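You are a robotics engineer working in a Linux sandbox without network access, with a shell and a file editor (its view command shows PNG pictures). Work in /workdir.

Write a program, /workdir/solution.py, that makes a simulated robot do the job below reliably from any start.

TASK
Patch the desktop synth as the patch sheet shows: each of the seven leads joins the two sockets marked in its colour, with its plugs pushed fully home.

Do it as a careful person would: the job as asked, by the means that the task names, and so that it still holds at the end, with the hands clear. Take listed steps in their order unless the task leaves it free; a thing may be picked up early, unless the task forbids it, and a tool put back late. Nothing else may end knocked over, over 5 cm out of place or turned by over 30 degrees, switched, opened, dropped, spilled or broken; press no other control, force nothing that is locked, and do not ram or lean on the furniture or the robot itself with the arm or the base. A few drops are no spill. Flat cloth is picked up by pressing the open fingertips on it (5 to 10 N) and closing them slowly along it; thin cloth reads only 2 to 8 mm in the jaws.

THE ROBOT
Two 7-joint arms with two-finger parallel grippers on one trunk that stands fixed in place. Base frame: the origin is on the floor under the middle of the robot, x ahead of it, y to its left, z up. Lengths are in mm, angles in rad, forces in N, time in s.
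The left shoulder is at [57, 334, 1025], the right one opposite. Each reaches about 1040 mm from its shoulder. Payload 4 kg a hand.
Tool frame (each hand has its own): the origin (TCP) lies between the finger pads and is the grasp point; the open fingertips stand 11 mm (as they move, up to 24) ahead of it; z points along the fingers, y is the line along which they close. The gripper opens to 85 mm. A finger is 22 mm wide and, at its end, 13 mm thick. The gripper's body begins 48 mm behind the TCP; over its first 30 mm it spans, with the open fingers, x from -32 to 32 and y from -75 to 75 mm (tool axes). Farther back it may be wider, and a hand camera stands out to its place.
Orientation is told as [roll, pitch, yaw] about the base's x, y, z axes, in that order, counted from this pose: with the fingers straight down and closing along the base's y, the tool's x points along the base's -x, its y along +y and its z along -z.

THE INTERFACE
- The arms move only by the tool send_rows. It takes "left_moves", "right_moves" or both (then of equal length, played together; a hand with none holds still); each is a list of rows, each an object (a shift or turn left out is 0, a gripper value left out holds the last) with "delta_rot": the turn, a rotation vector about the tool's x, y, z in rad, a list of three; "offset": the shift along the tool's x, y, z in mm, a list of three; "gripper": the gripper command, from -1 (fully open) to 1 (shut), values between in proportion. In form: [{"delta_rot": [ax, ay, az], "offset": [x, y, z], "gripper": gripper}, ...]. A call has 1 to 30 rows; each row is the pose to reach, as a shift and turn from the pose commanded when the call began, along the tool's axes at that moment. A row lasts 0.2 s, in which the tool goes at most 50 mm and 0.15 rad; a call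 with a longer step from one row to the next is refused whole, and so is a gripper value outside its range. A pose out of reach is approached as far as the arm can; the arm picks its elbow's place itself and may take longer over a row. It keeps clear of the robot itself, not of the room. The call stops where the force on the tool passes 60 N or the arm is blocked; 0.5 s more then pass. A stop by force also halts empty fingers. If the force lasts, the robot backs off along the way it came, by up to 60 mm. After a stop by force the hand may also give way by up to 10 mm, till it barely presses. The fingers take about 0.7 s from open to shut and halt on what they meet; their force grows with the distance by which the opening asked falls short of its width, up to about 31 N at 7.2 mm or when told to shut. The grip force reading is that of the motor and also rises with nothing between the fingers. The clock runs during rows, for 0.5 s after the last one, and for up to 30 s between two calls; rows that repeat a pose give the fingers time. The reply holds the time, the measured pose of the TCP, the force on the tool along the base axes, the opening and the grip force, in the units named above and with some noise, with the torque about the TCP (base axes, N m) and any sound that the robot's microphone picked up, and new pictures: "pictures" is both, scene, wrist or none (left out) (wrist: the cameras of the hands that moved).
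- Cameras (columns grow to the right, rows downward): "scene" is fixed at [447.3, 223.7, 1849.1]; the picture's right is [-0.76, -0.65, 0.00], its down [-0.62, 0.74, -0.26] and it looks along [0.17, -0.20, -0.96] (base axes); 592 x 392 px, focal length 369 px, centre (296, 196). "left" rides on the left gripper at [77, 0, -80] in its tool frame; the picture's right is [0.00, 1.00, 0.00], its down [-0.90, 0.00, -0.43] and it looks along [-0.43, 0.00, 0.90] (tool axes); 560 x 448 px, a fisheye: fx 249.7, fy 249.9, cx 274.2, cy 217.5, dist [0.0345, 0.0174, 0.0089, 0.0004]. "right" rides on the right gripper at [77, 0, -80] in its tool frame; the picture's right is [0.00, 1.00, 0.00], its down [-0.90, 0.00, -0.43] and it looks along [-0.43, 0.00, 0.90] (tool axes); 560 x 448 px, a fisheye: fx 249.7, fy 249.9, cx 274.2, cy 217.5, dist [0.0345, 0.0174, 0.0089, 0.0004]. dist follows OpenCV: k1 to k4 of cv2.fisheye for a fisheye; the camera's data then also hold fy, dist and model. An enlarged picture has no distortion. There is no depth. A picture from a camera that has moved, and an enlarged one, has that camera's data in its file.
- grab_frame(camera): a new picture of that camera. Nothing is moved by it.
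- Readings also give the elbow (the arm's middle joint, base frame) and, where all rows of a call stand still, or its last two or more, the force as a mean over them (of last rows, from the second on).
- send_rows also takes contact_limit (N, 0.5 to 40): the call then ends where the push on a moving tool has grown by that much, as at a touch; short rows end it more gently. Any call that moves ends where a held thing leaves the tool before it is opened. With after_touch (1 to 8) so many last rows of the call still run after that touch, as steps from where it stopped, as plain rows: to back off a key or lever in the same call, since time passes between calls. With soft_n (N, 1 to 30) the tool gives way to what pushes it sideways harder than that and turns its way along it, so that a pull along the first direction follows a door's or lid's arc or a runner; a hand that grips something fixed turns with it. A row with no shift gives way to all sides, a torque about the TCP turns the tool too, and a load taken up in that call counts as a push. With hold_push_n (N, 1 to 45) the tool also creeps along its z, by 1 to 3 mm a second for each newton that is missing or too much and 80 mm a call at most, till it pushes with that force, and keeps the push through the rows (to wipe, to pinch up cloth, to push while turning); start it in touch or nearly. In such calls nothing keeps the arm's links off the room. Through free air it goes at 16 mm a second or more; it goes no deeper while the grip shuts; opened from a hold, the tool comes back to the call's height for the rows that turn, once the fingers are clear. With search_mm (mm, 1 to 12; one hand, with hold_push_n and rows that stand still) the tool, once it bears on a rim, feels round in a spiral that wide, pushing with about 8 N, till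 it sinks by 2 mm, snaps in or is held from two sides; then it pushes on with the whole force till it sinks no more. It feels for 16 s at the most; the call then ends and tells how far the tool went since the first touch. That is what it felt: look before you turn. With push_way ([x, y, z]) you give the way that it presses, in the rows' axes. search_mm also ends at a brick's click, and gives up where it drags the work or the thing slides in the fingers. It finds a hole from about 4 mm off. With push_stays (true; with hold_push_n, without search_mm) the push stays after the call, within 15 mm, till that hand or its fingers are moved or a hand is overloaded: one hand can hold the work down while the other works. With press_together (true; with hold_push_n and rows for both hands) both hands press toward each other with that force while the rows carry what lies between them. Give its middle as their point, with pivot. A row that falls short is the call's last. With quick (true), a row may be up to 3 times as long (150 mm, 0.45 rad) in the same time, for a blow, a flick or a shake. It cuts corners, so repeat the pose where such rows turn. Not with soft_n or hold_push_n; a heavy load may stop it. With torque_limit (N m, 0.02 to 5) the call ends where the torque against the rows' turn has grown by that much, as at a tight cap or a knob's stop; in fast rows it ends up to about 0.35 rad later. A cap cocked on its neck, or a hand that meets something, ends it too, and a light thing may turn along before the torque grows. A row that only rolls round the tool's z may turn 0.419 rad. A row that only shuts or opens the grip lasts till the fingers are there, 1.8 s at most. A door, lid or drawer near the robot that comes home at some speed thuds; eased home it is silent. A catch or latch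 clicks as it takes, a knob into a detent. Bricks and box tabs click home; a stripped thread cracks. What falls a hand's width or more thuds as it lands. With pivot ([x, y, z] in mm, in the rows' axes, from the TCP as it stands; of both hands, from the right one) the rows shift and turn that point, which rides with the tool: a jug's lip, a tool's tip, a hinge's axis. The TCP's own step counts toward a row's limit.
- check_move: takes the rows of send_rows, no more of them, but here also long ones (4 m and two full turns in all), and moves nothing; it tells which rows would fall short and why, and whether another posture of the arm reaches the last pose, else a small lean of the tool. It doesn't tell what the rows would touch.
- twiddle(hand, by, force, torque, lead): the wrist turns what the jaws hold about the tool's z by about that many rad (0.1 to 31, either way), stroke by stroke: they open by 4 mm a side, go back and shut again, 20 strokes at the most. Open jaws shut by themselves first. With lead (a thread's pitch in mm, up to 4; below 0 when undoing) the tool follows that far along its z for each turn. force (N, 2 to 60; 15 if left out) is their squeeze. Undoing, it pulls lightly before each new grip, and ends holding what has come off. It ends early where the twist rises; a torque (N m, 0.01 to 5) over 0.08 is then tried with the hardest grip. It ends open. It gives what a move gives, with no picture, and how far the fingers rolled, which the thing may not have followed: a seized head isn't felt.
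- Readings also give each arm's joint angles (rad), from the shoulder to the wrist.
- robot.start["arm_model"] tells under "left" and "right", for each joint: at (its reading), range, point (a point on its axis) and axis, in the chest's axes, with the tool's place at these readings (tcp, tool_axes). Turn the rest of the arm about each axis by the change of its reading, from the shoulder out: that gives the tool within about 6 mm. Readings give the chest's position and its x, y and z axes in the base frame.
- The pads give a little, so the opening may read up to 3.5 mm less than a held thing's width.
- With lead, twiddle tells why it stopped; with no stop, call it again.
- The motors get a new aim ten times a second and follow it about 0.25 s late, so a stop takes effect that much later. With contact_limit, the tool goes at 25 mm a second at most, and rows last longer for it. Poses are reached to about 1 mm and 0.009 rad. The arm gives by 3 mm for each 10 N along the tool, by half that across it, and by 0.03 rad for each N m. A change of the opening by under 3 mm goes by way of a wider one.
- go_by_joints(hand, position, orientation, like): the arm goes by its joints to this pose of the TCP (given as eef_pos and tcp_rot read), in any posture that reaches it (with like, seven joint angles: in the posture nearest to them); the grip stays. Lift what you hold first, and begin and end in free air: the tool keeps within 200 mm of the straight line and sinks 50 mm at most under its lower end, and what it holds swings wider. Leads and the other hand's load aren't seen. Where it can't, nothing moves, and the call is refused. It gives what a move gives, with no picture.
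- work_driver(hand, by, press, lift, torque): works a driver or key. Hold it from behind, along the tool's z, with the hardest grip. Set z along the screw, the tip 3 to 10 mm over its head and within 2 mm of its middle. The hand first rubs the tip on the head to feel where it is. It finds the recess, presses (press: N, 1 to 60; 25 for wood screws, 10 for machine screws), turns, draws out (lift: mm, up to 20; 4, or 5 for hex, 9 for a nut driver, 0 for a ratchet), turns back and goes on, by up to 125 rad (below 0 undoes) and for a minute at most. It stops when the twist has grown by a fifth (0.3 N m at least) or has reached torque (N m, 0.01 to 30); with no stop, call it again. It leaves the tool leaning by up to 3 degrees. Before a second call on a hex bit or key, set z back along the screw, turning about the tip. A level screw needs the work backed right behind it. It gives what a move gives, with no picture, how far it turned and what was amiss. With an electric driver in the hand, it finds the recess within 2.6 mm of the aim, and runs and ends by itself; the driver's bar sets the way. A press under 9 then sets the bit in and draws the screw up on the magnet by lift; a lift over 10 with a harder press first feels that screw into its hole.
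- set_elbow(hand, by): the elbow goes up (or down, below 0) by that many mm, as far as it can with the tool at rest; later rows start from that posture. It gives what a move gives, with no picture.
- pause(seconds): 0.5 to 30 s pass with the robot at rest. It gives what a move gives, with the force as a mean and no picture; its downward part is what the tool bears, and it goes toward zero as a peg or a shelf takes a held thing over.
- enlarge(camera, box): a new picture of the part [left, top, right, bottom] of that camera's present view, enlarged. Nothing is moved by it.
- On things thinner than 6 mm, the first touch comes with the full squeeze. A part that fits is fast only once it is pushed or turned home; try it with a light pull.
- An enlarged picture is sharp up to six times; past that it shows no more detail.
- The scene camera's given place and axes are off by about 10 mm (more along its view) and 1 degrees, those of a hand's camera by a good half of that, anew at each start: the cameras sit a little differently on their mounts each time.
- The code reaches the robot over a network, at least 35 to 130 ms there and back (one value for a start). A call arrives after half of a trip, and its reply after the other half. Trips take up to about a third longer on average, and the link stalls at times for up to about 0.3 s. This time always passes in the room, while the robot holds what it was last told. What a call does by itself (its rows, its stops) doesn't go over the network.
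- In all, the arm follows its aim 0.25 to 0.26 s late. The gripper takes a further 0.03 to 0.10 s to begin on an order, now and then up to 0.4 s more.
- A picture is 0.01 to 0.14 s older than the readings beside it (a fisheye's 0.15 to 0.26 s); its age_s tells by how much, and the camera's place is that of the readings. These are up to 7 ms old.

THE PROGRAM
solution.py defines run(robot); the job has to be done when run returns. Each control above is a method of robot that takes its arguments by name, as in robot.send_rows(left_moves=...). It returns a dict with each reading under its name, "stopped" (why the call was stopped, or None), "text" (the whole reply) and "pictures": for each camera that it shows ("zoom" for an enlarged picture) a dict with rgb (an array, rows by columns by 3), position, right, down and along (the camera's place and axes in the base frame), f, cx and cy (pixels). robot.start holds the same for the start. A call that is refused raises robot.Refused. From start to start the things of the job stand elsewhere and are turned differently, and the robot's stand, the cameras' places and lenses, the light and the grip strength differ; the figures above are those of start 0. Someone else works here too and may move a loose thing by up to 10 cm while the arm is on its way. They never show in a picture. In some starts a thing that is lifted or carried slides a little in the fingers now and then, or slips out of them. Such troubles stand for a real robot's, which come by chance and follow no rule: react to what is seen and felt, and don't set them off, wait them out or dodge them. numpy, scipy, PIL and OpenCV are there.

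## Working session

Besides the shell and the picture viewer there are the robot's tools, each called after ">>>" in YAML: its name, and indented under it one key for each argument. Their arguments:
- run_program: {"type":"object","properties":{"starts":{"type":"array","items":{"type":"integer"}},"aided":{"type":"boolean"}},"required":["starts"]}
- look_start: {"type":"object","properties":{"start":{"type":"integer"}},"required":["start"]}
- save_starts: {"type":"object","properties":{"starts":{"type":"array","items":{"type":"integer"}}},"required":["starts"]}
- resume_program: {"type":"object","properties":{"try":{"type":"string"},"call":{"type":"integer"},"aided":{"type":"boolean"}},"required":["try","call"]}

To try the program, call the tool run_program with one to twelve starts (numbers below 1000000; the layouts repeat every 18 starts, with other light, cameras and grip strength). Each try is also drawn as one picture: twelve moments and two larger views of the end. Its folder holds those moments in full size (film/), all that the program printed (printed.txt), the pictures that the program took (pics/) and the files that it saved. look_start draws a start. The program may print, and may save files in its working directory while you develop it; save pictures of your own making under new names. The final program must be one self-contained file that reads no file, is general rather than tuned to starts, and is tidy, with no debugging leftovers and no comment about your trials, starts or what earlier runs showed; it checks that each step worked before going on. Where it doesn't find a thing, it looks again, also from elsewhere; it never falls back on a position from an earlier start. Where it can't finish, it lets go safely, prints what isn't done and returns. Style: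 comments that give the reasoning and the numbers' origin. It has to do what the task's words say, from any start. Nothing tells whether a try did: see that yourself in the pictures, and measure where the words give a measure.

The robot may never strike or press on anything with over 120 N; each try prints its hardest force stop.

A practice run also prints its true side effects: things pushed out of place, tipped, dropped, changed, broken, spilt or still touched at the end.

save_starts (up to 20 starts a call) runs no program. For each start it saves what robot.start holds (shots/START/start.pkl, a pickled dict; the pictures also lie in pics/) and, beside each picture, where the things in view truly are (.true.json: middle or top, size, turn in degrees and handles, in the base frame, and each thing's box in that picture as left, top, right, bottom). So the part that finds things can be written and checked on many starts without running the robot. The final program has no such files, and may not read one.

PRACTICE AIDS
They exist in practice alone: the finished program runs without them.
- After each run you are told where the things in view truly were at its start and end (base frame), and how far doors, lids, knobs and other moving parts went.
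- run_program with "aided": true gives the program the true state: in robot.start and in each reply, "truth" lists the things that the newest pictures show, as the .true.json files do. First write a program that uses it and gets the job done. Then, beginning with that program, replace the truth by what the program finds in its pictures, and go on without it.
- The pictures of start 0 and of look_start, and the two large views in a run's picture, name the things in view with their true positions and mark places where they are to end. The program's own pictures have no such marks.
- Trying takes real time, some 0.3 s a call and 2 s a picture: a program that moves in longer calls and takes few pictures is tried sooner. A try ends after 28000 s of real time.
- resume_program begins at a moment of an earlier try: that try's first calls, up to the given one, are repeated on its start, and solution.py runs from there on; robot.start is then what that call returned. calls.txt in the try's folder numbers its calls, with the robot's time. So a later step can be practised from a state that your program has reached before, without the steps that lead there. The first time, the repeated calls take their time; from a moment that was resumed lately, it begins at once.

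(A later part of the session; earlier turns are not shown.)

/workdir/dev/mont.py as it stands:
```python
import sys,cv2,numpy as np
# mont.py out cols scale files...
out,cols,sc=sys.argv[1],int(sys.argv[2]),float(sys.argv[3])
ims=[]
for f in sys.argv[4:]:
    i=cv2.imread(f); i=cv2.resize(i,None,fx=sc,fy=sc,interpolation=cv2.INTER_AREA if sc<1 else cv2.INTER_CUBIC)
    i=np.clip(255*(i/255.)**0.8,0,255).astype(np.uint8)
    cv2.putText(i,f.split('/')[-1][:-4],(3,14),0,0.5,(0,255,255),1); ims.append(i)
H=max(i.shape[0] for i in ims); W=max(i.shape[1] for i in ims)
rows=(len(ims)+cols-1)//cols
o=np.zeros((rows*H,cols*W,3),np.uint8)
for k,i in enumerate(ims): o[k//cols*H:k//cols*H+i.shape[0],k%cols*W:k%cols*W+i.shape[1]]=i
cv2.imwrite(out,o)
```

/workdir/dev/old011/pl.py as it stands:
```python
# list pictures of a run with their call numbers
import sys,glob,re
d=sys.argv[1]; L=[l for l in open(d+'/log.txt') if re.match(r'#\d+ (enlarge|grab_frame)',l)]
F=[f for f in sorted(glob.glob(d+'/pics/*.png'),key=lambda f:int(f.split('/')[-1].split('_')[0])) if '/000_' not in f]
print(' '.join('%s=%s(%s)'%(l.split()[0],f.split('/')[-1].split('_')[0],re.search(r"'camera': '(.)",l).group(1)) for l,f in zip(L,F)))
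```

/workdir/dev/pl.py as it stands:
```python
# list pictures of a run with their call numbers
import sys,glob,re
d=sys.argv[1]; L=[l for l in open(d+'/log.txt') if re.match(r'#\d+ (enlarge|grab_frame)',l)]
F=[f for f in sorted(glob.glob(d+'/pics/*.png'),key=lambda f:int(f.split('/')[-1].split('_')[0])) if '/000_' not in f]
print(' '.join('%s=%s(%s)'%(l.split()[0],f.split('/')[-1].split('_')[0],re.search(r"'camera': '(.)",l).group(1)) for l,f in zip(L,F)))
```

```bash
cd /workdir; cat dev/p5_move.py dev/p6_survey.py
```

```text
# --------------------------------------------------------------------------- moving

UNFIT = 100.0


def grip_command(opening):
    return float(np.clip(1 - 2 * opening / 85.0, -1, 1))


class Body:
    """The robot's two arms and cameras, addressed by poses in the base frame."""

    def __init__(self, robot):
        self.robot = robot
        self.state = dict(robot.start)
        chest = np.array(robot.start["chest position"])
        self.arms = {h: Arm(robot.start["arm_model"][h], chest) for h in HANDS}
        self.mounts = {h: Mount() for h in HANDS}
        self.lenses = {h: robot.start["pictures"][h] for h in HANDS}
        self.poses = {}
        self.room = Room()
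        self.note(robot.start)

    def note(self, reply):
        self.state.update(reply)
        for h in HANDS:
            if h + "_eef_pos" in reply:
                R = Rotation.from_euler("xyz", reply[h + "_tcp_rot"]).as_matrix() @ TOOL_ZERO
                self.poses[h] = np.array(reply[h + "_eef_pos"], float), R
        return reply

    def joints(self, h):
        return np.array(self.state[h + "_joint angles"])

    def opening(self, h):
        return self.state[h + "_width"]

    def force(self, h):
        return np.array(self.state[h + "_wrist_force"])

    def wait(self, seconds):
        self.note(self.robot.pause(seconds=seconds))

    # ---- pictures

    def frame(self, h):
        return View(self.robot.grab_frame(camera=h)["pictures"][h], self.mounts[h])

    def look(self, h, points):
        """An enlarged picture from this hand that covers the points."""
        p, R = self.poses[h]
        axes = R @ CAMERA_AXES
        lens = dict(self.lenses[h], position=p + R @ CAMERA_AT,
                    right=axes[:, 0], down=axes[:, 1], along=axes[:, 2])
        uv, size = View(lens, self.mounts[h]).project(points), np.array(lens["rgb"].shape[1::-1])
        low = np.clip(uv.min(0) - 3, 0, size - 40)
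        high = np.clip(uv.max(0) + 3, low + 40, size)
        reply = self.robot.enlarge(camera=h, box=[int(k) for k in (*low, *high)])
        view = View(reply["pictures"]["zoom"], self.mounts[h])
        self.poses[h] = view.tool_pose()   # later and finer than the reading after the move
        return view

    # ---- postures

    def clearance(self, h, q, other=None, hand_gap=0):
        """For rows of joint angles: the least gap to the room and to the other arm."""
        balls = self.arms[h].balls(q)
        other = self.joints(OTHER[h]) if other is None else other
        gaps = self.room.distance(balls) - RADII
        gaps[:, :len(HAND_BALLS)] -= hand_gap
        gaps = gaps.min(1)
        if len(other):
            others = self.arms[OTHER[h]].balls(other)[0]
            apart = np.linalg.norm(balls[:, :, None] - others, axis=-1) - RADII[:, None] - RADII
            gaps = np.minimum(gaps, apart.min((1, 2)) - 15)
        return gaps

    def burden(self, h, q, other=None, hand_gap=0):
        """How bad rows of joint angles are: strained, near the room or the other arm, or in them."""
        gap = self.clearance(h, q, other, hand_gap)
        links = self.arms[h].balls(q)[:, len(HAND_BALLS) + 1:]
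        arm_gap = (self.room.distance(links) - ARM_RADII[1:]).min(1)
        return (self.arms[h].strain(q) + np.maximum(0, 1 - gap / 30) ** 2
                + 2 * np.maximum(0, 1 - arm_gap / 80) ** 2 + UNFIT * (gap < 0))

    def posture(self, h, p, R, near=None, other=None, stay=0.03, any_roll=False):
        """(cost, joint angles) of the best posture for a pose; the cost is UNFIT or more if none is clear.
        `other`: the other arm's joints to keep clear of; () leaves that arm out."""
        q = self.arms[h].postures(np.asarray(p, float), R)
        # With the camera toward the robot the wrist is rolled half a turn, one way or the other. Each
        # hand keeps to the way that lets it turn inward, so that it never unwinds with a lead in it.
        q = q[(q[:, 4] + q[:, 6] < 1) | any_roll]
        if not len(q):
            return 2 * UNFIT, None
        near = self.joints(h) if near is None else near
        cost = self.burden(h, q, other) + stay * np.sum((q - near) ** 2, 1)
        return cost.min(), q[cost.argmin()]

    def heading(self, h, p, inward):
        """A heading (degrees) that many degrees inward of the line from the shoulder to p."""
        reach = np.asarray(p) - self.arms[h].shoulder
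        return np.degrees(np.arctan2(reach[1], reach[0])) - SIDE[h] * inward

    def path_gap(self, h, a, b):
        """Clearance on the way between two postures, not counting what the ends lack already."""
        q = a + np.linspace(0, 1, 25)[:, None] * (b - a)
        gap = self.clearance(h, q)
        tcp = self.arms[h].forward(q)[2]
        line = tcp[0] + np.linspace(0, 1, 25)[:, None] * (tcp[-1] - tcp[0])
        stray = np.linalg.norm(tcp - line, axis=1).max() - 150
        sag = min(tcp[0, 2], tcp[-1, 2]) - 30 - tcp[:, 2].min()
        return min(gap.min() - min(gap[0] - 3, gap[-1] - 3, 15), -stray, -sag)

    def by_joints(self, h, p, R, q):
        angles = Rotation.from_matrix(R @ TOOL_ZERO).as_euler("xyz")
        try:
            reply = self.robot.go_by_joints(hand=h, position=p.tolist(), orientation=angles.tolist(),
                                            like=q.tolist())
        except self.robot.Refused as refusal:
            raise Trouble(f"the {h} hand cannot go to {p.round()}: {refusal}")
        if self.note(reply)["stopped"]:
            raise Trouble(reply["stopped"])

    def jump(self, h, p, R, q=None):
        """Go through free air by the joints, by way of a higher pose if the direct way is not clear."""
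        p, now = np.asarray(p, float), self.joints(h)
        if q is None:
            cost, q = self.posture(h, p, R)
            if cost >= UNFIT:
                raise Trouble(f"the {h} hand has no clear posture at {p.round()}")
        if self.path_gap(h, now, q) < 0:
            ways = []
            _, _, _, (halfway,) = self.arms[h].forward((now + q) / 2)
            middle = (self.poses[h][0] + p) / 2
            for shift in itertools.product((0, -80, -160), (0, -80, 80), (0, 60, 140)):
                for axes in (halfway, R, self.poses[h][1]):
                    cost, via = self.posture(h, middle + shift, axes, (now + q) / 2, stay=0.3, any_roll=True)
                    if cost < UNFIT and min(self.path_gap(h, now, via), self.path_gap(h, via, q)) >= 0:
                        ways.append((abs(via - now).max() + abs(q - via).max() + cost, len(ways),
                                     (middle + shift, axes, via)))
            if not ways:
                raise Trouble(f"the {h} hand finds no clear way to {p.round()}")
            self.by_joints(h, *min(ways)[2])
        self.by_joints(h, p, R, q)

    def swivel_for(self, h, p, R):
        """Before a straight move, set the elbow so that it cannot drift into trouble on the way."""
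        arm, now = self.arms[h], self.joints(h)
        here = arm.postures(*self.poses[h])
        here = np.vstack([now, here[abs(here - now).max(1) < 1.6]])
        paths = arm.track(here, p, R)
        costs = self.burden(h, paths.reshape(-1, 7), ()).reshape(paths.shape[:2])
        costs = costs.max(0) + costs[-1] + self.burden(h, here) + 0.15 * np.sum((here - now) ** 2, 1)
        log('   swivel', h, round(costs[0], 1), round(costs.min(), 1)) if costs[0] > 2 else 0
        for k in np.argsort(costs)[:4]:
            if costs[k] > costs[0] - 1.0:
                break
            between = arm.forward(np.linspace(now, here[k], 9))[2]
            if np.linalg.norm(between - np.linspace(between[0], between[-1], 9), axis=1).max() < 18:
                self.by_joints(h, *self.poses[h], here[k])
                return costs[k]
        return costs[0]

    # ---- straight moves

    def glide(self, goals, speed=120.0, opening=None, **options):
        """Move hands in straight lines to {hand: (p, R)}, easing in and out so that a hanging
        plug swings little. `speed` is the mean speed in mm/s. Returns the last reply."""
        starts, spans, seconds = {}, {}, 0.2
        for h, (p, R) in goals.items():
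            starts[h] = p0, R0 = self.poses[h]
            spans[h] = np.asarray(p, float) - p0, rotvec(R @ R0.T)
            seconds = max(seconds, np.linalg.norm(spans[h][0]) / min(speed, 150),
                          np.linalg.norm(spans[h][1]) / 0.45)
        count = int(np.ceil(seconds / 0.2))
        shares = (1 - np.cos(np.pi * np.arange(1, count + 1) / count)) / 2
        for chunk in np.array_split(shares, int(np.ceil(count / 30))):
            moves = {}
            for h, (shift, spin) in spans.items():
                (p0, R0), (p, R) = starts[h], self.poses[h]
                moves[h + "_moves"] = [{"offset": ((p0 + k * shift - p) @ R).tolist(),
                                        "delta_rot": rotvec(R.T @ turn(k * spin) @ R0).tolist()}
                                       for k in chunk]
                if opening is not None:
                    for row in moves[h + "_moves"]:
                        row["gripper"] = grip_command(opening)
            reply = self.note(self.robot.send_rows(**moves, **options))
            if reply["stopped"]:
                break
        return reply

    def travel(self, goals, **options):
        """A longer straight move through free air, which has to arrive."""
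        for h, (p, R) in goals.items():
            self.swivel_for(h, np.asarray(p, float), R)
        stopped = self.glide(goals, **options)["stopped"]
        if stopped:
            raise Trouble(stopped)
        for h, (p, R) in goals.items():
            if np.linalg.norm(self.poses[h][0] - p) > 20:
                raise Trouble(f"the {h} hand fell short of {np.round(p)}")

    def shift(self, h, p, R=None, **options):
        return self.glide({h: (p, self.poses[h][1] if R is None else R)}, **options)

    def place(self, h, p, R=None):
        """A short move with a correction: the first one may end 2 mm off."""
        for _ in range(2):
            stopped = self.shift(h, p, R, speed=60)["stopped"]
            if stopped:
                raise Trouble(stopped)
            if np.linalg.norm((self.poses[h][0] - p)[:2]) < 1.0:
                break

    def thread(self, goals):
        """A slow move among cables. A pull of 15 N would draw a plug or drag the synth, so at a third
        of that the hands go back the way they came and try a way that bulges up or aside."""
        starts = {h: self.poses[h] for h in goals}
        for h, (p, R) in goals.items():
            self.swivel_for(h, p, R)
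        for bulge in ([0, 0, 0], [0, 0, 30], [0, 25, 15], [0, -25, 15]):
            middles = {h: ((starts[h][0] + p) / 2 + bulge, R) for h, (p, R) in goals.items()}
            for leg in ([middles] if any(bulge) else []) + [goals]:
                stopped = self.glide(leg, contact_limit=5)["stopped"]
                if stopped:
                    break
            else:
                return
            log('SNAG', stopped)
            if "left the tool" in stopped:
                break
            self.glide(starts, speed=40)
        raise Trouble(stopped)

    def grip(self, h, opening):
        self.note(self.robot.send_rows(**{h + "_moves": [{"gripper": grip_command(opening)}]}))
        return self.opening(h)

    def open_wide(self, h):
        if self.opening(h) < 80:
            self.grip(h, 85)


# --------------------------------------------------------------------------- the survey

LEVEL_WAYS = [level(angle) for angle in np.radians(np.arange(0, 360, 10))]
ROUGH_SCALES = np.arange(0.92, 1.09, 0.02)     # an uncalibrated camera misjudges the height


class Survey(Body):
    """Finds the synth, the wall, the sheet and the leads, and calibrates the hand cameras on the sockets."""

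    def __init__(self, robot):
        super().__init__(robot)
        self.sightings = []                # pictures of the bare sockets, for the calibration
        self.misfit = 0.0                  # mm by which they disagree after it
        self.patch = {}                    # colour: its two sockets
        self.lying = {}                    # colour: its plugs as last seen on the desk
        self.seated = {}                   # socket: colour of the plug that is home in it

    def among_cables(self, h):
        """The loop of a plugged lead reaches some 110 mm from the tails of its plugs."""
        return any(np.linalg.norm(self.sockets()[k] - RELIEF * UP - self.poses[h][0]) < 120 for k in self.seated)

    def leave(self, h):
        """Draw the fingers back along their own line: whatever cable lies on them slides off."""
        p, R = self.poses[h]
        self.shift(h, p - 40 * R[:, 2], contact_limit=6)
        self.thread({h: (p - 135 * R[:, 2] + 20 * UP, R)})

    def rest(self, h):
        """Out of the other hand's way, high over the desk's edge."""
        if self.among_cables(h):
            self.leave(h)
        y = 0.0 if self.room.synth is None else self.room.synth[1]
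        p = np.array([480, max(y / 2 + SIDE[h] * 270, self.room.walls[0] + 190), 1060])
        if np.linalg.norm(self.poses[h][0] - p) > 60:
            self.jump(h, p, tool_axes(20, self.heading(h, p, 30)))

    def sockets(self):
        return socket_grid(self.room.synth)

    def view_from(self, h, target, distance, leans, inward, above=0.15, rolls=(0,)):
        """Bring the camera to the easiest of several places from which it sees `target`."""
        options = []
        for rank, (lean, turned, roll) in enumerate(itertools.product(leans, inward, rolls)):
            R = tool_axes(lean, self.heading(h, target, turned), roll * SIDE[h])
            p = camera_pose(target, distance, R, above)
            cost, q = self.posture(h, p, R)
            options.append((cost + 0.05 * rank, rank, p, R, q))
        for cost, _, p, R, q in sorted(options)[:3]:
            if cost < UNFIT:
                try:
                    self.jump(h, p, R, q)
                    return True
                except Trouble:
                    continue
        return False

    def find_synth(self):
        """Look along the desk until the grid of sockets is in view."""
        z = self.room.desk + PANEL_HEIGHT
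        for h, y, distance in (("right", -60, 400), ("left", 60, 400), ("right", -250, 360), ("left", 300, 360)):
            self.rest(OTHER[h])
            if self.view_from(h, [705, y, z], distance, (15, 25), (15, 25), above=0.3):
                view = self.look(h, corners([705, y, z], 70, 290, 0))
                score, pose, grid = find_sockets(view, z, (560, 900, y - 400, y + 400), ROUGH_SCALES, {})
                rings = ring_pixels(view, grid)
                if score > 0.45 and len(rings) >= 13:
                    self.room.synth, self.sightings = pose, [(view, rings)]
                    return h
        raise Trouble("the synth was not found")

    def sight_sockets(self, h):
        """Add one picture of the sockets to the calibration."""
        synth = self.room.synth
        view = self.look(h, corners(synth[:3], 45, 175, 0))
        # The uncalibrated camera is off by less than half a pitch; search only that near.
        x, y = synth[:2]
        grid = find_sockets(view, synth[2], (x - 60, x + 60, y - 190, y + 190), ROUGH_SCALES, {})[2]
        grid -= np.round((grid.mean(0)[1] - y) / PITCH) * (grid[0] - grid[1])
        rings = ring_pixels(view, grid)
        if len(rings) < 10:
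            return False
        self.sightings.append((view, rings))
        self.room.synth, self.misfit = adjust(self.sightings, synth, list(self.mounts.values()))
        return True

    def calibrate(self, h):
        """Views that differ in lean, heading and roll separate the mount's error from the synth's place."""
        self.rest(OTHER[h])
        seen = 0
        for distance, leans, inward, rolls in (
                (290, (10, 20, 28), (18, 28), (0,)),
                (270, (25, 35), (0, 20), (70, 50)),
                (250, (35, 25), (55, 45), (0,)),
                (230, (38, 30), (20, 30), (0,))):
            if self.view_from(h, self.room.synth[:3], distance, leans, inward, above=0.3, rolls=rolls):
                seen += self.sight_sockets(h)
                if seen == 1:
                    desk = level_grid(540, 900, -400, 600, self.room.desk, 5.0)
                    self.mounts[h].cast = colour_cast(self.frame(h), desk)
        if seen < 2 or self.misfit > 1.2:
            return False
        self.room.desk = self.room.synth[2] - PANEL_HEIGHT
        return True

    def follow_synth(self, h):
        """The synth stands loose on the desk. Look from where the hand is, and note it if it has moved."""
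        x, y, z, _ = self.room.synth
        view = self.look(h, corners([x, y, z + 15], 110, 230, 15))
        score, rough, grid = find_sockets(view, z, (x - 140, x + 140, y - 260, y + 260), [1.0], self.seated)
        free = [k for k in range(16) if k not in self.seated]
        seen = {free[i]: view.on_level(uv, z) for i, uv in ring_pixels(view, grid[free]).items()}

        def misses(change):                # the search is good to 2 mm and 0.01 rad, a ring to 0.5 mm
            grid = socket_grid(rough + change)
            return np.concatenate([change / [2, 2, 0.01, 0.01]] + [(at - grid[k]) / 0.5 for k, at in seen.items()])

        pose = rough + least_squares(misses, np.zeros(4), loss="soft_l1").x
        moved = np.linalg.norm(socket_grid(pose) - self.sockets(), axis=1).max()
        log('  synth check', h, round(float(score), 2), len(seen), P3(pose - self.room.synth), round(moved, 1))
        if score > 0.25 and moved > (3 if len(seen) > 3 else 5):
            log('SYNTH MOVED')
            self.room.synth = pose

    def find_patch(self):
        """Read the sheet; a finger may hide part of it, so other places are tried too."""
        x, y, z = self.room.synth[:3]
        for h, lean, shift, distance in (("right", 38, 0, 470), ("left", 38, 0, 470), ("right", 50, -70, 450),
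                                         ("left", 50, 70, 450), ("right", 30, 70, 500), ("left", 30, -70, 500)):
            middle = np.array([x + 230, y + shift, z + 100])
            self.rest(OTHER[h])
            if self.view_from(h, middle, distance, (lean, lean + 8), (0, 15), above=0.25):
                patch = read_sheet(self.look(h, corners(middle, 30, 270, 120)))
                if patch:
                    return patch
        raise Trouble("the patch sheet could not be read")

    def find_wall(self, view):
        """The desk ends at a wall on the right: where its wood ends."""
        ys = np.arange(self.room.synth[1] - 200, -900, -4.0)
        points = np.stack(np.broadcast_arrays(np.arange(560, 760, 10.0)[:, None], ys, self.room.desk), -1)
        plain = view.sample(colour_map(view, "grey"), points) + ~view.sees(points)
        ends = np.nonzero(ndimage.minimum_filter1d(plain.mean(0), 9, origin=-4) > 0.6)[0]
        self.room.walls[0] = min(self.room.walls[0], ys[ends[0]] + 5 if len(ends) else ys[-1])
        log('  wall', ys[ends[0]] if len(ends) else None)

    def on_desk(self, places):
        x, y, _ = places.T
        return ((x > self.room.front) & (y > self.room.walls[0] - 10)
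                & (self.room.box_distance(places, SYNTH_BOX) > 0) & (self.room.box_distance(places, SHEET_BOX) > -40))

    def plugs_on_desk(self, view, colour):
        origin = view.on_level(view.centre, self.room.desk + BARREL_RADIUS)
        found = find_plugs(view, colour, origin, UP, LEVEL_WAYS, self.on_desk)
        found = [plug for plug in found if plug.score > 0.68][:2]
        if colour == "white":
            found = [white_way_round(view, plug) for plug in found]
        return [plug for plug in found if view.sees(plug.point([TIP + 8, RELIEF - 25])).all()]

    def scan(self, h, x, y, colours):
        """Look down on a part of the desk and note the plugs that lie there."""
        middle = np.array([x, y, self.room.desk])
        self.rest(OTHER[h])
        if not self.view_from(h, middle, 400, (5, 15), (20, 30, 45), above=0.2):
            return
        if h == "right":
            self.find_wall(self.frame(h))
        view = self.look(h, corners(middle, 170, 190, 0))
        for colour in colours:
            plugs = self.plugs_on_desk(view, colour)
            log('  scan', colour, [(P3(p.at), P3(p.way[:2]), round(float(p.score), 2)) for p in plugs]) if plugs else 0
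            if sum(plug.score for plug in plugs) > sum(plug.score for plug in self.lying.get(colour, [])):
                self.lying[colour] = plugs

    def survey(self):
        for _ in range(3):                 # the views disagree if the synth was moved between them
            first = self.find_synth()
            if self.calibrate(first) and self.calibrate(OTHER[first]):
                break
            self.mounts = {h: Mount() for h in HANDS}
        else:
            raise Trouble("the cameras could not be calibrated on the sockets")
        self.patch = self.find_patch()
        y = self.room.synth[1]
        self.scan("right", 640, max(y - 130, -240), COLOURS)      # from here the wall is seen too
        self.scan("right", 670, max(y - 350, self.room.walls[0] + 190), COLOURS)
        self.scan("left", 640, y + 130, COLOURS)
        self.scan("left", 670, y + 380, COLOURS)
```

```bash
cd /workdir; cat dev/dbg.py dev/e8.py dev/seg.sh dev/p4b_sheet.py
```

```text
# ======================= dev only =======================
import pickle as _pk, time as _tm, traceback as _tb
np.set_printoptions(suppress=True, linewidth=220, precision=1)
_LOG = open('log.txt', 'w')
def log(*a):
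    print(*a, file=_LOG); _LOG.flush()
class Spy:
    def __init__(s, robot):
        s.r = robot; s.start = robot.start; s.Refused = robot.Refused; s.n = 0; s.calls = []; s.truth = []
    def __getattr__(s, name):
        f = getattr(s.r, name)
        def call(**kw):
            s.n += 1
            try: r = f(**kw)
            except s.Refused as e:
                log('#%d %s REFUSED %s' % (s.n, name, e)); raise
            if 'truth' in r: s.truth = r['truth']
            s.calls.append((s.n, name, kw, {k: v for k, v in r.items() if k != 'pictures'}))
            hs = [h for h in HANDS if h + '_moves' in kw or kw.get('hand') == h]
            opt = {k: v for k, v in kw.items() if not k.endswith('_moves') and k not in ('position', 'orientation', 'like', 'hand')}
            line = '#%d %s t=%s %s' % (s.n, name, r.get('time', ''), opt or '')
            for h in hs:
                if h + '_eef_pos' in r:
                    line += ' | %s %s F%s w%s q%s e%s' % (h[0], r[h + '_eef_pos'], r[h + '_wrist_force'], r[h + '_width'], [round(a, 2) for a in r[h + '_joint angles']], [int(a) for a in r[h + '_elbow']])
            known = ('time', 'left', 'right', 'chest')
            extra = [l for l in r.get('text', '').split('\n') if not l.startswith(known) and name not in ('enlarge', 'grab_frame')]
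            if name == 'check_move': extra = [r['text']]
            log(line, *extra)
            return r
        return call
def P3(v, n=1): return np.round(np.asarray(v, float), n if np.abs(v).max() > 1.5 else 3).tolist()
def truth(b, colour):
    return ' '.join('T%s/%s' % ([int(k) for k in t['centre']], t.get('tilt')) for t in b.robot.truth if t['name'] == colour + ' synth plug')
class Abort(Exception): pass
_log0 = log; _cnt = [0]
def log(*a):
    _log0(*a)
    if a and a[0] == 'TROUBLE':
        _cnt[0] += 1
        if _cnt[0] >= MAXT: raise Abort('too many troubles')
MAXT = 7
def run(robot):
    b = Patcher(Spy(robot)); t0 = _tm.time()
    try:
        b.survey()
        log('synth', b.room.synth.round(3).tolist(), round(b.misfit, 2), 'wall', b.room.walls[0], b.patch)
        log('mounts', [(m.error.round(2).tolist(), m.cast.round(3).tolist()) for m in b.mounts.values()])
        log('lying', {c: len(p) for c, p in b.lying.items()})
        log('END', b.patch_all(), b.open_leads())
        for h in HANDS: b.rest(h)
    except Exception: log(_tb.format_exc())
    log('REAL', round(_tm.time() - t0), 'sim', b.state['time'])
    b.robot.enlarge(camera='scene', box=[150, 60, 450, 300])
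    _pk.dump(b.robot.calls, open('calls.pkl', 'wb'))
    print('open', b.open_leads(), 'troubles', _cnt[0], 'sim', b.state['time'])
#!/bin/bash
# seg.sh RUN colour [nth trouble]  : log from LEAD colour to its first TROUBLE/RESULT
awk -v c="$2" -v n="${3:-1}" '$0 ~ "^LEAD "c {f=1} f{print} (f && ($0 ~ "^TROUBLE" || $0 ~ "^RESULT")){k++; if(k>=n)exit}' runs/$1/log.txt | sed 's/ q\[[^]]*\] e\[[^]]*\]//g; s/np.float64//g; s/send_rows/rows/; s/go_by_joints/joints/' | grep -v -E "enlarge|pause|   grasp" | cut -c1-${4:-200}
# --------------------------------------------------------------------------- the patch sheet

# Middles of the 16 discs on the sheet's grey diagram, as shares of its width and height.
DISCS = np.array([[0.0725 + 0.1221 * col, 0.305 + 0.39 * row] for row in (0, 1) for col in range(8)])


def outline_corners(outline):
    """Corners of a rounded four-sided outline, from lines fitted to its sides; None for other shapes."""
    quad = cv2.boxPoints(cv2.minAreaRect(outline))
    for _ in range(5):
        sides = np.roll(quad, -1, 0) - quad
        along = np.einsum("nki,ki->nk", outline[:, None] - quad, sides) / np.sum(sides ** 2, 1)
        gaps = abs(np.einsum("nki,ki->nk", outline[:, None] - quad, unit(sides)[:, ::-1] * [1, -1]))
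        lines = []
        for k in range(4):
            points = outline[(gaps.argmin(1) == k) & (abs(along[:, k] - 0.5) < 0.4)]
            if len(points) < 20:
                return None
            dx, dy, x, y = cv2.fitLine(points, cv2.DIST_L1, 0, 0.01, 0.01).ravel()
            lines.append([dy, -dx, dx * y - dy * x])
        meets = np.cross(np.roll(lines, 1, 0), lines)
        quad = meets[:, :2] / meets[:, 2:]
    return quad if np.percentile(gaps.min(1), 80) < 2 else None


def read_discs(view, quad):
    """{colour: its two sockets} from the diagram with these corners, or None if that makes no patch."""
    sight = view.rays(quad)
    left = np.argsort(-sight[:, 1] / sight[:, 0]).reshape(2, 2)
    order = [sorted(pair, key=lambda k: -sight[k, 2] / sight[k, 0]) for pair in left]
    square = np.float32([[0, 0], [0, 1], [1, 0], [1, 1]])
    homography = cv2.getPerspectiveTransform(square, np.float32(quad[np.ravel(order)]))
    spots = np.array([[a * 0.007, b * 0.018] for a in (-1, 0, 1) for b in (-1, 0, 1)])
    uv = cv2.perspectiveTransform(np.float32(DISCS[:, None] + spots), homography)
    shares = np.array([cv2.remap(colour_map(view, c), uv, None, cv2.INTER_LINEAR).mean(1) for c in COLOURS])
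    patch = {c: np.nonzero(share > 0.5)[0].tolist() for c, share in zip(COLOURS, shares)}
    # An unused socket has a black middle; the white lead's discs are brighter than the field beside them.
    grey, field = (cv2.remap(view.log_grey(), places, None, cv2.INTER_LINEAR) for places in (
        uv, cv2.perspectiveTransform(np.float32(DISCS[:, None] + spots + [0.05, 0]), homography)))
    plain = np.delete(shares, COLOURS.index("white"), 0).max(0) < 0.5
    patch["white"] = np.nonzero(plain & (np.median(grey, 1) > np.median(field) + 0.1))[0].tolist()
    return patch if all(len(pair) == 2 for pair in patch.values()) else None


def read_sheet(view):
    """The diagram is the darker field with the coloured discs, framed by white paper."""
    grey = cv2.GaussianBlur(view.log_grey(), (0, 0), 0.7)
    coloured = sum(colour_map(view, c) for c in COLOURS if c != "white") > 0.5
    for limit in np.arange(np.percentile(grey, 25), grey.max(), 0.04):
        dark = cv2.morphologyEx(np.uint8((grey < limit) | coloured), cv2.MORPH_OPEN, np.ones((5, 5)))
        labels, count = ndimage.label(dark)
        for label in np.nonzero(np.bincount(labels[coloured], minlength=count + 1)[1:] > 400)[0] + 1:
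            outline = max(cv2.findContours(np.uint8(labels == label), cv2.RETR_EXTERNAL,
                                           cv2.CHAIN_APPROX_NONE)[0], key=len)
            quad = outline_corners(np.float32(outline[:, 0]))
            patch = None if quad is None else read_discs(view, quad)
            if patch:
                return patch
    return None
```

```bash
cd /workdir; dev/seg.sh 012_start117 orange 2 220 | tail -90
```

```text
#363 rows t=831.2  | r [480.0, -319.9, 1059.6] F[-0.1, 0.4, -0.5] w85.0
#364 joints t=834.9  | r [715.5, -525.1, 957.4] F[-0.6, -0.1, -0.2] w85.0
#366 rows t=836.6  | r [715.4, -524.8, 957.9] F[-0.1, 0.3, -0.2] w35.9
#367 joints t=844.2  | r [746.0, -498.6, 884.2] F[0.7, -1.2, 0.6] w35.9
#369 rows t=847.2  | r [746.4, -498.6, 786.0] F[1.6, -0.3, -0.8] w35.9
#370 rows t=848.6 {'contact_limit': 8} | r [745.9, -498.9, 763.7] F[-0.6, -0.8, 0.4] w35.9
#371 rows t=849.8  | r [746.1, -499.0, 764.2] F[-0.1, 0.1, 1.8] w14.2
#372 rows t=855.2 {'contact_limit': 5} | r [746.0, -498.1, 883.3] F[-0.2, 0.5, 0.4] w14.2
#373 rows t=859.4  | r [564.5, -453.9, 1089.4] F[-0.3, 0.7, -0.3] w14.2
#374 rows t=863.9  | r [585.1, -85.1, 1158.1] F[0.7, -0.5, -0.6] w14.2
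#375 rows t=865.2  | l [480.0, 220.3, 1059.5] F[-0.4, 0.2, -0.5] w85.3
#376 joints t=868.9  | l [678.2, 114.7, 1115.3] F[0.1, -0.6, 0.3] w85.3
  hanging left [([620.6, -0.4, 937.7], [0.044, -0.113, -0.993], 1.0, 0.94), ([603.0, -68.1, 976.5], [0.553, 0.106, -0.826], 0.49, 0.28), ([620.8, -129.2, 887.8], [0.502, 0.112, -0.857], 0.47, 0.5)] 
  hanging left [([620.5, -1.9, 936.2], [0.046, -0.103, -0.994], 1.0, 0.95), ([616.5, -101.7, 918.0], [0.534, 0.418, -0.735], 0.47, 0.44)] 
#381 rows t=877.0  | l [586.4, 41.8, 1071.1] F[0.4, 0.2, -0.2] w56.4
  hanging left [([604.7, -10.9, 933.3], [0.038, -0.21, -0.977], 1.0, 0.83), ([613.6, 6.7, 944.7], [0.057, -0.11, -0.992], 0.55, 0.47)] 
  stereo 45.9
#383 rows t=879.8  | l [586.8, 42.0, 1071.2] F[-0.2, 0.5, 0.9] w56.4
#384 rows t=881.5  | l [561.4, 76.7, 1127.3] F[0.1, -0.6, 0.6] w56.4
TROUBLE orange two pictures of the dangling orange plug disagree t 881.5
#386 rows t=884.3  | l [561.0, 76.9, 1127.2] F[-0.8, -0.2, 0.4] w85.5
#387 joints t=886.2  | l [649.2, 137.2, 1130.2] F[-0.9, -0.4, 0.5] w85.5
  hanging left [([619.9, -2.6, 936.2], [0.055, -0.149, -0.987], 1.0, 0.73), ([622.1, -91.1, 940.7], [0.486, 0.02, -0.874], 0.55, 0.34), ([593.5, 26.1, 1041.8], [0.27, 0.091, -0.959], 0.41, 0.36)] 
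  hanging left [([620.4, -5.4, 933.4], [0.05, -0.086, -0.995], 1.0, 0.92)] 
#392 rows t=892.5  | l [587.1, 38.1, 1070.3] F[0.2, -0.5, 0.5] w56.5
  hanging left [([619.7, -4.1, 934.0], [0.047, -0.078, -0.996], 1.0, 0.95), ([619.7, -4.1, 934.0], [0.047, -0.078, -0.996], 0.55, 0.95)] 
  stereo 1.5
#394 rows t=896.7  | l [614.7, 4.0, 943.7] F[0.6, -0.5, 0.5] w56.5
  hanging left [([619.2, -4.5, 934.2], [0.045, -0.066, -0.997], 1.0, 0.89), ([619.3, -4.6, 934.2], [0.05, -0.068, -0.996], 0.55, 0.89)] 
  moved [-0.876, -0.6, 1.071] bow 5
#396 rows t=900.2  | l [614.7, 3.8, 943.9] F[-0.4, -0.8, -0.2] w13.8
#397 rows t=903.4  | l [584.6, 79.3, 1140.6] F[-0.3, -0.2, -0.8] w13.8 | r [591.8, -22.1, 968.5] F[-0.6, 0.1, 1.2] w14.2
#398 rows t=904.8  | r [591.9, -22.0, 968.5] F[1.1, 1.1, 0.4] w85.4
#399 rows t=906.4  | r [573.8, -49.9, 1017.6] F[-0.2, -0.1, -0.5] w85.4
#400 joints t=915.7  | r [649.2, -136.8, 1130.4] F[0.1, -1.0, -0.1] w85.4
  hanging right [([599.4, 30.6, 951.3], [-0.098, -0.009, -0.995], 0.93, 0.79)] 
  hanging right [([599.4, 28.8, 951.4], [-0.095, 0.017, -0.995], 0.98, 0.94)] 
#405 rows t=922.6  | r [566.5, -16.0, 1086.4] F[1.3, 0.3, -0.6] w55.9
  hanging right [([600.6, 26.5, 953.2], [-0.101, 0.013, -0.995], 1.0, 0.98), ([600.6, 26.5, 953.2], [-0.101, 0.013, -0.995], 0.55, 0.98)] 
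  stereo -3.1
#407 rows t=926.4  | r [594.3, 16.4, 965.7] F[-0.5, -1.0, -0.6] w55.9
  hanging right [([608.5, 27.6, 951.4], [-0.098, -0.026, -0.995], 1.0, 0.94), ([603.7, 30.9, 952.4], [-0.102, -0.116, -0.988], 0.55, 0.56)] 
  moved [7.6, -5.7, -3.5] bow -3
#409 rows t=930.2  | r [579.9, -0.8, 998.8] F[0.1, 0.1, 0.0] w55.9
#411 rows t=933.9  | r [594.4, 16.2, 966.1] F[-0.4, 0.3, -0.8] w55.9
  hanging right [([600.9, 29.1, 952.2], [-0.113, -0.001, -0.994], 1.0, 1.0), ([600.9, 29.0, 952.2], [-0.113, -0.001, -0.994], 0.55, 1.0)] 
  moved [4.2, 1.3, -2.8] bow -3
#413 rows t=936.7  | r [578.8, -4.7, 997.7] F[-0.4, 0.6, 0.4] w55.9
#415 rows t=940.4  | r [592.7, 17.0, 965.2] F[0.8, -0.2, -0.5] w55.9
  hanging right [([600.1, 27.7, 953.7], [-0.106, 0.007, -0.994], 1.0, 0.88), ([600.1, 27.7, 953.7], [-0.106, 0.007, -0.994], 0.55, 0.93)] 
  moved [2.6, 1.1, -1.3] bow -3
#417 rows t=944.7  | r [592.7, 16.7, 965.3] F[-0.1, -0.6, 0.4] w14.3
   swivel right 2.9 0.5
#418 joints t=947.2  | r [592.6, 16.8, 965.6] F[0.3, -0.9, 0.3] w14.3
#419 rows t=950.5  | l [593.1, -137.5, 970.9] F[0.7, -0.7, 0.5] w13.8 | r [577.5, -277.6, 970.1] F[0.6, 0.7, -0.6] w14.3
#420 rows t=956.5 {'contact_limit': 5} | l [712.8, -193.3, 940.4] F[-0.7, -0.4, -1.0] w13.8 | r [694.0, -326.6, 941.0] F[-0.4, -0.2, -1.6] w14.3
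  rings [[-0.509, 0.222], [-0.326, 0.305], [-0.465, 0.12]] [0.84, 0.0, 0.884, 0.0]
  in hand left [17.0, -0.0, 33.6] 41 -> [([-0.952, -0.075, 0.641], 0.66), ([-0.519, -0.993, 0.622], 0.83)] 
#422 rows t=961.4 {'contact_limit': 8} | l [713.1, -193.5, 864.8] F[1.2, 0.1, 0.7] w13.8
#423 rows t=963.6 {'contact_limit': 7} | l [712.4, -193.8, 851.3] F[-1.9, 0.4, 4.8] w13.8
  entered 0 0 [-0.1, -0.1, 21.5] [-1.9, 0.4, 4.8]
#424 rows t=967.0 {'contact_limit': 26.0} | l [715.6, -198.2, 842.4] F[1.1, -0.1, 0.2] w13.6 stopped in row 14 (left hand): the force on the tool changed by as much as was asked; the commanded pose now lies on the row's 
  pushed left orange [3.6, -5.4, 12.8] [1.1, -0.1, 0.2] snap False pitch 41 heading -54
#425 rows t=971.6 {'contact_limit': 36.0} | l [720.5, -205.2, 828.7] F[-1.8, 1.8, 1.6] w13.6 stops so far: 1 stopped in row 18 (left hand): the arm was blocked; the commanded pose is now the measured one
  pushed left orange [9.7, -13.5, -0.4] [-1.8, 1.8, 1.6] snap False pitch 41 heading -54
#426 rows t=972.6  | l [720.9, -206.6, 830.0] F[-1.0, -2.9, 2.4] w27.9 stops so far: 1
  standing orange 0.95 [-1.0, -0.5, 14.5] [([-0.204, -0.248, 0.318], 0.55), ([-0.2, -0.3, 14.6], 1.0)] 
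#428 rows t=974.3  | l [710.9, -193.5, 843.8] F[-1.4, -3.0, -0.2] w27.7 stops so far: 1
#429 rows t=975.1  | l [711.7, -192.6, 845.0] F[-1.8, -3.5, -1.4] w27.7 stops so far: 1
#430 rows t=976.2  | l [712.5, -192.9, 846.5] F[-2.4, -1.3, -0.6] w13.9 stops so far: 1
#431 rows t=979.9 {'contact_limit': 26.0} | l [714.6, -196.9, 835.5] F[-1.0, -0.3, 1.7] w13.5 stops so far: 1 stopped in row 16 (left hand): the force on the tool changed by as much as was asked; the commanded pose now l
  pushed left orange [2.0, -4.9, 3.8] [-1.0, -0.3, 1.7] snap False pitch 38 heading -54
#432 rows t=983.5 {'contact_limit': 36.0} | l [717.6, -201.6, 828.1] F[-9.5, 4.3, 31.3] w13.5 stops so far: 1
  pushed left orange [5.8, -10.6, -3.3] [-9.5, 4.3, 31.3] snap False pitch 38 heading -54
#433 rows t=985.3  | l [716.9, -203.5, 830.4] F[-1.5, -3.4, 2.2] w28.0 stops so far: 1
  standing orange 1.0 [-1.0, -0.6, 9.1] [([-0.624, -0.343, 0.673], 0.62), ([-0.6, -0.5, 9.8], 1.0)] 
#435 rows t=987.2  | l [714.9, -202.2, 826.0] F[10.9, -20.3, 11.5] w26.7 stops so far: 1
#436 rows t=988.1  | l [707.8, -192.6, 828.8] F[5.2, -18.5, 4.3] w25.6 stops so far: 1
#437 rows t=989.3  | l [706.4, -188.6, 826.9] F[0.9, -12.6, 4.2] w14.1 stops so far: 1
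#438 rows t=992.3 {'contact_limit': 26.0} | l [706.7, -189.6, 821.2] F[-0.5, -3.8, 1.2] w14.1 stops so far: 1 stopped in row 12 (left hand): the force on the tool changed by as much as was asked; the commanded pose now l
  pushed left orange [-1.9, -2.4, 4.1] [-0.5, -3.8, 1.2] snap False pitch 37 heading -54
#439 rows t=995.3 {'contact_limit': 36.0} | l [706.9, -190.1, 821.1] F[-0.6, -2.8, 2.0] w14.1 stops so far: 1 stopped in row 12 (left hand): the force on the tool changed by as much as was asked; the commanded pose now l
  pushed left orange [-1.6, -3.0, 4.0] [-0.6, -2.8, 2.0] snap False pitch 37 heading -54
#440 rows t=996.3  | l [705.7, -194.4, 822.2] F[-0.3, -5.9, 2.4] w25.4 stops so far: 1
  standing orange 0.97 [-1.0, -1.0, 1.25] [([-1.7, -0.9, 3.5], 0.5), ([-1.7, -0.9, 3.5], 0.5)] 
#442 rows t=998.6  | l [710.1, -194.0, 830.0] F[-1.3, -7.1, -3.7] w26.2 stops so far: 1
#443 rows t=999.4  | l [711.3, -193.5, 833.2] F[-2.7, -9.0, -5.0] w26.0 stops so far: 1
#444 rows t=1000.5  | l [710.4, -193.1, 834.5] F[-4.5, -5.6, 0.8] w14.0 stops so far: 1
#445 rows t=1005.0 {'contact_limit': 40} | l [705.1, -187.6, 835.8] F[-0.5, -1.2, 1.1] w13.8 stops so far: 2 stopped in row 17 (left hand): the arm was blocked; the commanded pose is now the measured one
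TROUBLE orange the plug does not come out of its socket t 1005.0
```

```bash
cd /workdir; python dev/pl.py runs/012_start117 | tail -14; grep -E "^#(42[2-9]|43[0-9]|44[0-9]|45[0-9]) " runs/012_start117/log.txt | cut -c1-420 | head -20; grep -E "^(ORDER|LEAD|synth)" runs/012_start117/log.txt; ls runs/012_start117 runs/012_start117/film
```

```text
#4=007(r) #6=009(r) #7=010(r) #9=013(r) #11=016(r) #13=018(r) #16=022(l) #17=023(l) #19=026(l) #21=028(l) #23=031(l) #26=035(r) #28=038(r) #29=039(r) #31=042(r) #32=043(r) #35=047(l) #37=050(l) #39=053(r) #41=055(r) #45=061(l) #54=072(r) #56=074(r) #58=077(r) #65=085(r) #67=087(r) #69=089(r) #71=092(r) #78=100(l) #80=102(l) #82=104(l) #84=107(l) #86=109(l) #90=114(l) #94=118(l) #98=123(l) #115=143(r) #130=160(r) #133=163(r) #136=166(r) #146=177(l) #148=179(l) #150=182(l) #152=184(l) #159=192(r) #161=194(r) #163=196(r) #165=198(r) #169=203(l) #179=214(r) #190=226(r) #193=230(l) #196=233(l) #206=244(r) #208=246(r) #210=248(r) #212=250(r) #219=258(l) #221=260(l) #223=262(l) #225=264(l) #229=268(l) #242=283(r) #252=294(r) #255=297(r) #258=300(r) #268=311(l) #270=313(l) #272=315(l) #274=317(l) #281=325(r) #283=327(r) #285=329(r) #287=331(r) #291=335(r) #296=341(r) #300=345(l) #306=352(l) #313=359(l) #320=366(l) #328=375(l) #334=381(l) #336=383(l) #338=385(l) #340=387(l) #344=392(l) #353=401(r) #362=411(r) #365=414(r) #368=417(r) #378=428(l) #380=430(l) #382=432(l) #389=439(l) #391=441(l) #393=443(l) #395=445(l) #402=453(r) #404=455(r) #406=457(r) #408=459(r) #412=463(r) #416=467(r) #421=473(l) #427=479(l) #434=486(l) #441=493(l) #473=526(s)
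#422 send_rows t=961.4 {'contact_limit': 8} | l [713.1, -193.5, 864.8] F[1.2, 0.1, 0.7] w13.8 q[0.66, 1.04, 0.16, 1.0, -0.73, 0.53, -2.29] e[351, 111, 1237]
#423 send_rows t=963.6 {'contact_limit': 7} | l [712.4, -193.8, 851.3] F[-1.9, 0.4, 4.8] w13.8 q[0.65, 1.06, 0.15, 1.0, -0.73, 0.51, -2.28] e[355, 112, 1230]
#424 send_rows t=967.0 {'contact_limit': 26.0} | l [715.6, -198.2, 842.4] F[1.1, -0.1, 0.2] w13.6 q[0.63, 1.07, 0.1, 1.01, -0.76, 0.46, -2.23] e[359, 113, 1223] stopped in row 14 (left hand): the force on the tool changed by as much as was asked; the commanded pose now lies on the row's line, as far along as the tool got
#425 send_rows t=971.6 {'contact_limit': 36.0} | l [720.5, -205.2, 828.7] F[-1.8, 1.8, 1.6] w13.6 q[0.6, 1.1, 0.02, 1.03, -0.8, 0.36, -2.13] e[374, 121, 1217] stops so far: 1 stopped in row 18 (left hand): the arm was blocked; the commanded pose is now the measured one
#426 send_rows t=972.6  | l [720.9, -206.6, 830.0] F[-1.0, -2.9, 2.4] w27.9 q[0.62, 1.1, 0.05, 1.01, -0.79, 0.38, -2.16] e[371, 116, 1214] stops so far: 1
#427 enlarge t= {'camera': 'left', 'box': [222, 104, 325, 372]}
#428 send_rows t=974.3  | l [710.9, -193.5, 843.8] F[-1.4, -3.0, -0.2] w27.7 q[0.67, 1.07, 0.2, 0.96, -0.72, 0.57, -2.31] e[350, 103, 1224] stops so far: 1
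#429 send_rows t=975.1  | l [711.7, -192.6, 845.0] F[-1.8, -3.5, -1.4] w27.7 q[0.68, 1.08, 0.21, 0.94, -0.72, 0.59, -2.34] e[353, 98, 1222] stops so far: 1
#430 send_rows t=976.2  | l [712.5, -192.9, 846.5] F[-2.4, -1.3, -0.6] w13.9 q[0.67, 1.08, 0.21, 0.94, -0.72, 0.59, -2.33] e[355, 102, 1222] stops so far: 1
#431 send_rows t=979.9 {'contact_limit': 26.0} | l [714.6, -196.9, 835.5] F[-1.0, -0.3, 1.7] w13.5 q[0.66, 1.1, 0.17, 0.95, -0.74, 0.55, -2.3] e[359, 104, 1216] stops so far: 1 stopped in row 16 (left hand): the force on the tool changed by as much as was asked; the commanded pose now lies on the row's line, as far along as the tool got
#432 send_rows t=983.5 {'contact_limit': 36.0} | l [717.6, -201.6, 828.1] F[-9.5, 4.3, 31.3] w13.5 q[0.64, 1.11, 0.13, 0.96, -0.77, 0.49, -2.24] e[364, 108, 1211] stops so far: 1
#433 send_rows t=985.3  | l [716.9, -203.5, 830.4] F[-1.5, -3.4, 2.2] w28.0 q[0.65, 1.11, 0.14, 0.95, -0.76, 0.51, -2.25] e[365, 107, 1208] stops so far: 1
#434 enlarge t= {'camera': 'left', 'box': [226, 116, 326, 365]}
#435 send_rows t=987.2  | l [714.9, -202.2, 826.0] F[10.9, -20.3, 11.5] w26.7 q[0.69, 1.12, 0.22, 0.91, -0.72, 0.57, -2.33] e[358, 93, 1208] stops so far: 1
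#436 send_rows t=988.1  | l [707.8, -192.6, 828.8] F[5.2, -18.5, 4.3] w25.6 q[0.68, 1.09, 0.21, 0.96, -0.73, 0.57, -2.33] e[354, 99, 1218] stops so far: 1
#437 send_rows t=989.3  | l [706.4, -188.6, 826.9] F[0.9, -12.6, 4.2] w14.1 q[0.67, 1.09, 0.2, 0.97, -0.73, 0.56, -2.32] e[356, 98, 1218] stops so far: 1
#438 send_rows t=992.3 {'contact_limit': 26.0} | l [706.7, -189.6, 821.2] F[-0.5, -3.8, 1.2] w14.1 q[0.68, 1.1, 0.21, 0.97, -0.73, 0.56, -2.33] e[354, 94, 1212] stops so far: 1 stopped in row 12 (left hand): the force on the tool changed by as much as was asked; the commanded pose now lies on the row's line, as far along as the tool got
#439 send_rows t=995.3 {'contact_limit': 36.0} | l [706.9, -190.1, 821.1] F[-0.6, -2.8, 2.0] w14.1 q[0.68, 1.1, 0.21, 0.97, -0.74, 0.56, -2.32] e[354, 94, 1212] stops so far: 1 stopped in row 12 (left hand): the force on the tool changed by as much as was asked; the commanded pose now lies on the row's line, as far along as the tool got
#440 send_rows t=996.3  | l [705.7, -194.4, 822.2] F[-0.3, -5.9, 2.4] w25.4 q[0.68, 1.1, 0.2, 0.97, -0.74, 0.55, -2.32] e[348, 97, 1213] stops so far: 1
#441 enlarge t= {'camera': 'left', 'box': [238, 151, 330, 379]}
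synth [702.95, -99.431, 794.248, -0.072] 0.34 wall -618.4309699470195 {'red': [0, 9], 'yellow': [1, 11], 'white': [2, 12], 'green': [3, 10], 'blue': [5, 14], 'orange': [6, 15], 'purple': [7, 13]}
ORDER ('yellow', 'green', 'blue', 'white', 'orange', 'purple', 'red')
LEAD yellow {'left': 1, 'right': 11} t 97.5
LEAD green {'left': 10, 'right': 3} t 281.1
LEAD blue {'left': 5, 'right': 14} t 417.1
LEAD white {'left': 2, 'right': 12} t 557.5
LEAD orange {'left': 6, 'right': 15} t 824.0
runs/012_start117:
calls.pkl
calls.txt
film
film.png
log.txt
pics
printed.txt
solution.py

runs/012_start117/film:
00_0s.png
01_51s.png
02_76s.png
03_118s.png
04_177s.png
05_255s.png
06_326s.png
07_452s.png
08_626s.png
09_815s.png
10_905s.png
11_1032s.png
```

```bash
cd /workdir; D=runs/012_start117/pics; ls $D | tail -12; python dev/mont.py v/a.png 4 0.8 $D/473_*.png $D/479_*.png $D/486_*.png $D/493_*.png
```

```text
467_zoom.json
467_zoom.png
473_zoom.json
473_zoom.png
479_zoom.json
479_zoom.png
486_zoom.json
486_zoom.png
493_zoom.json
493_zoom.png
526_zoom.json
526_zoom.png
```

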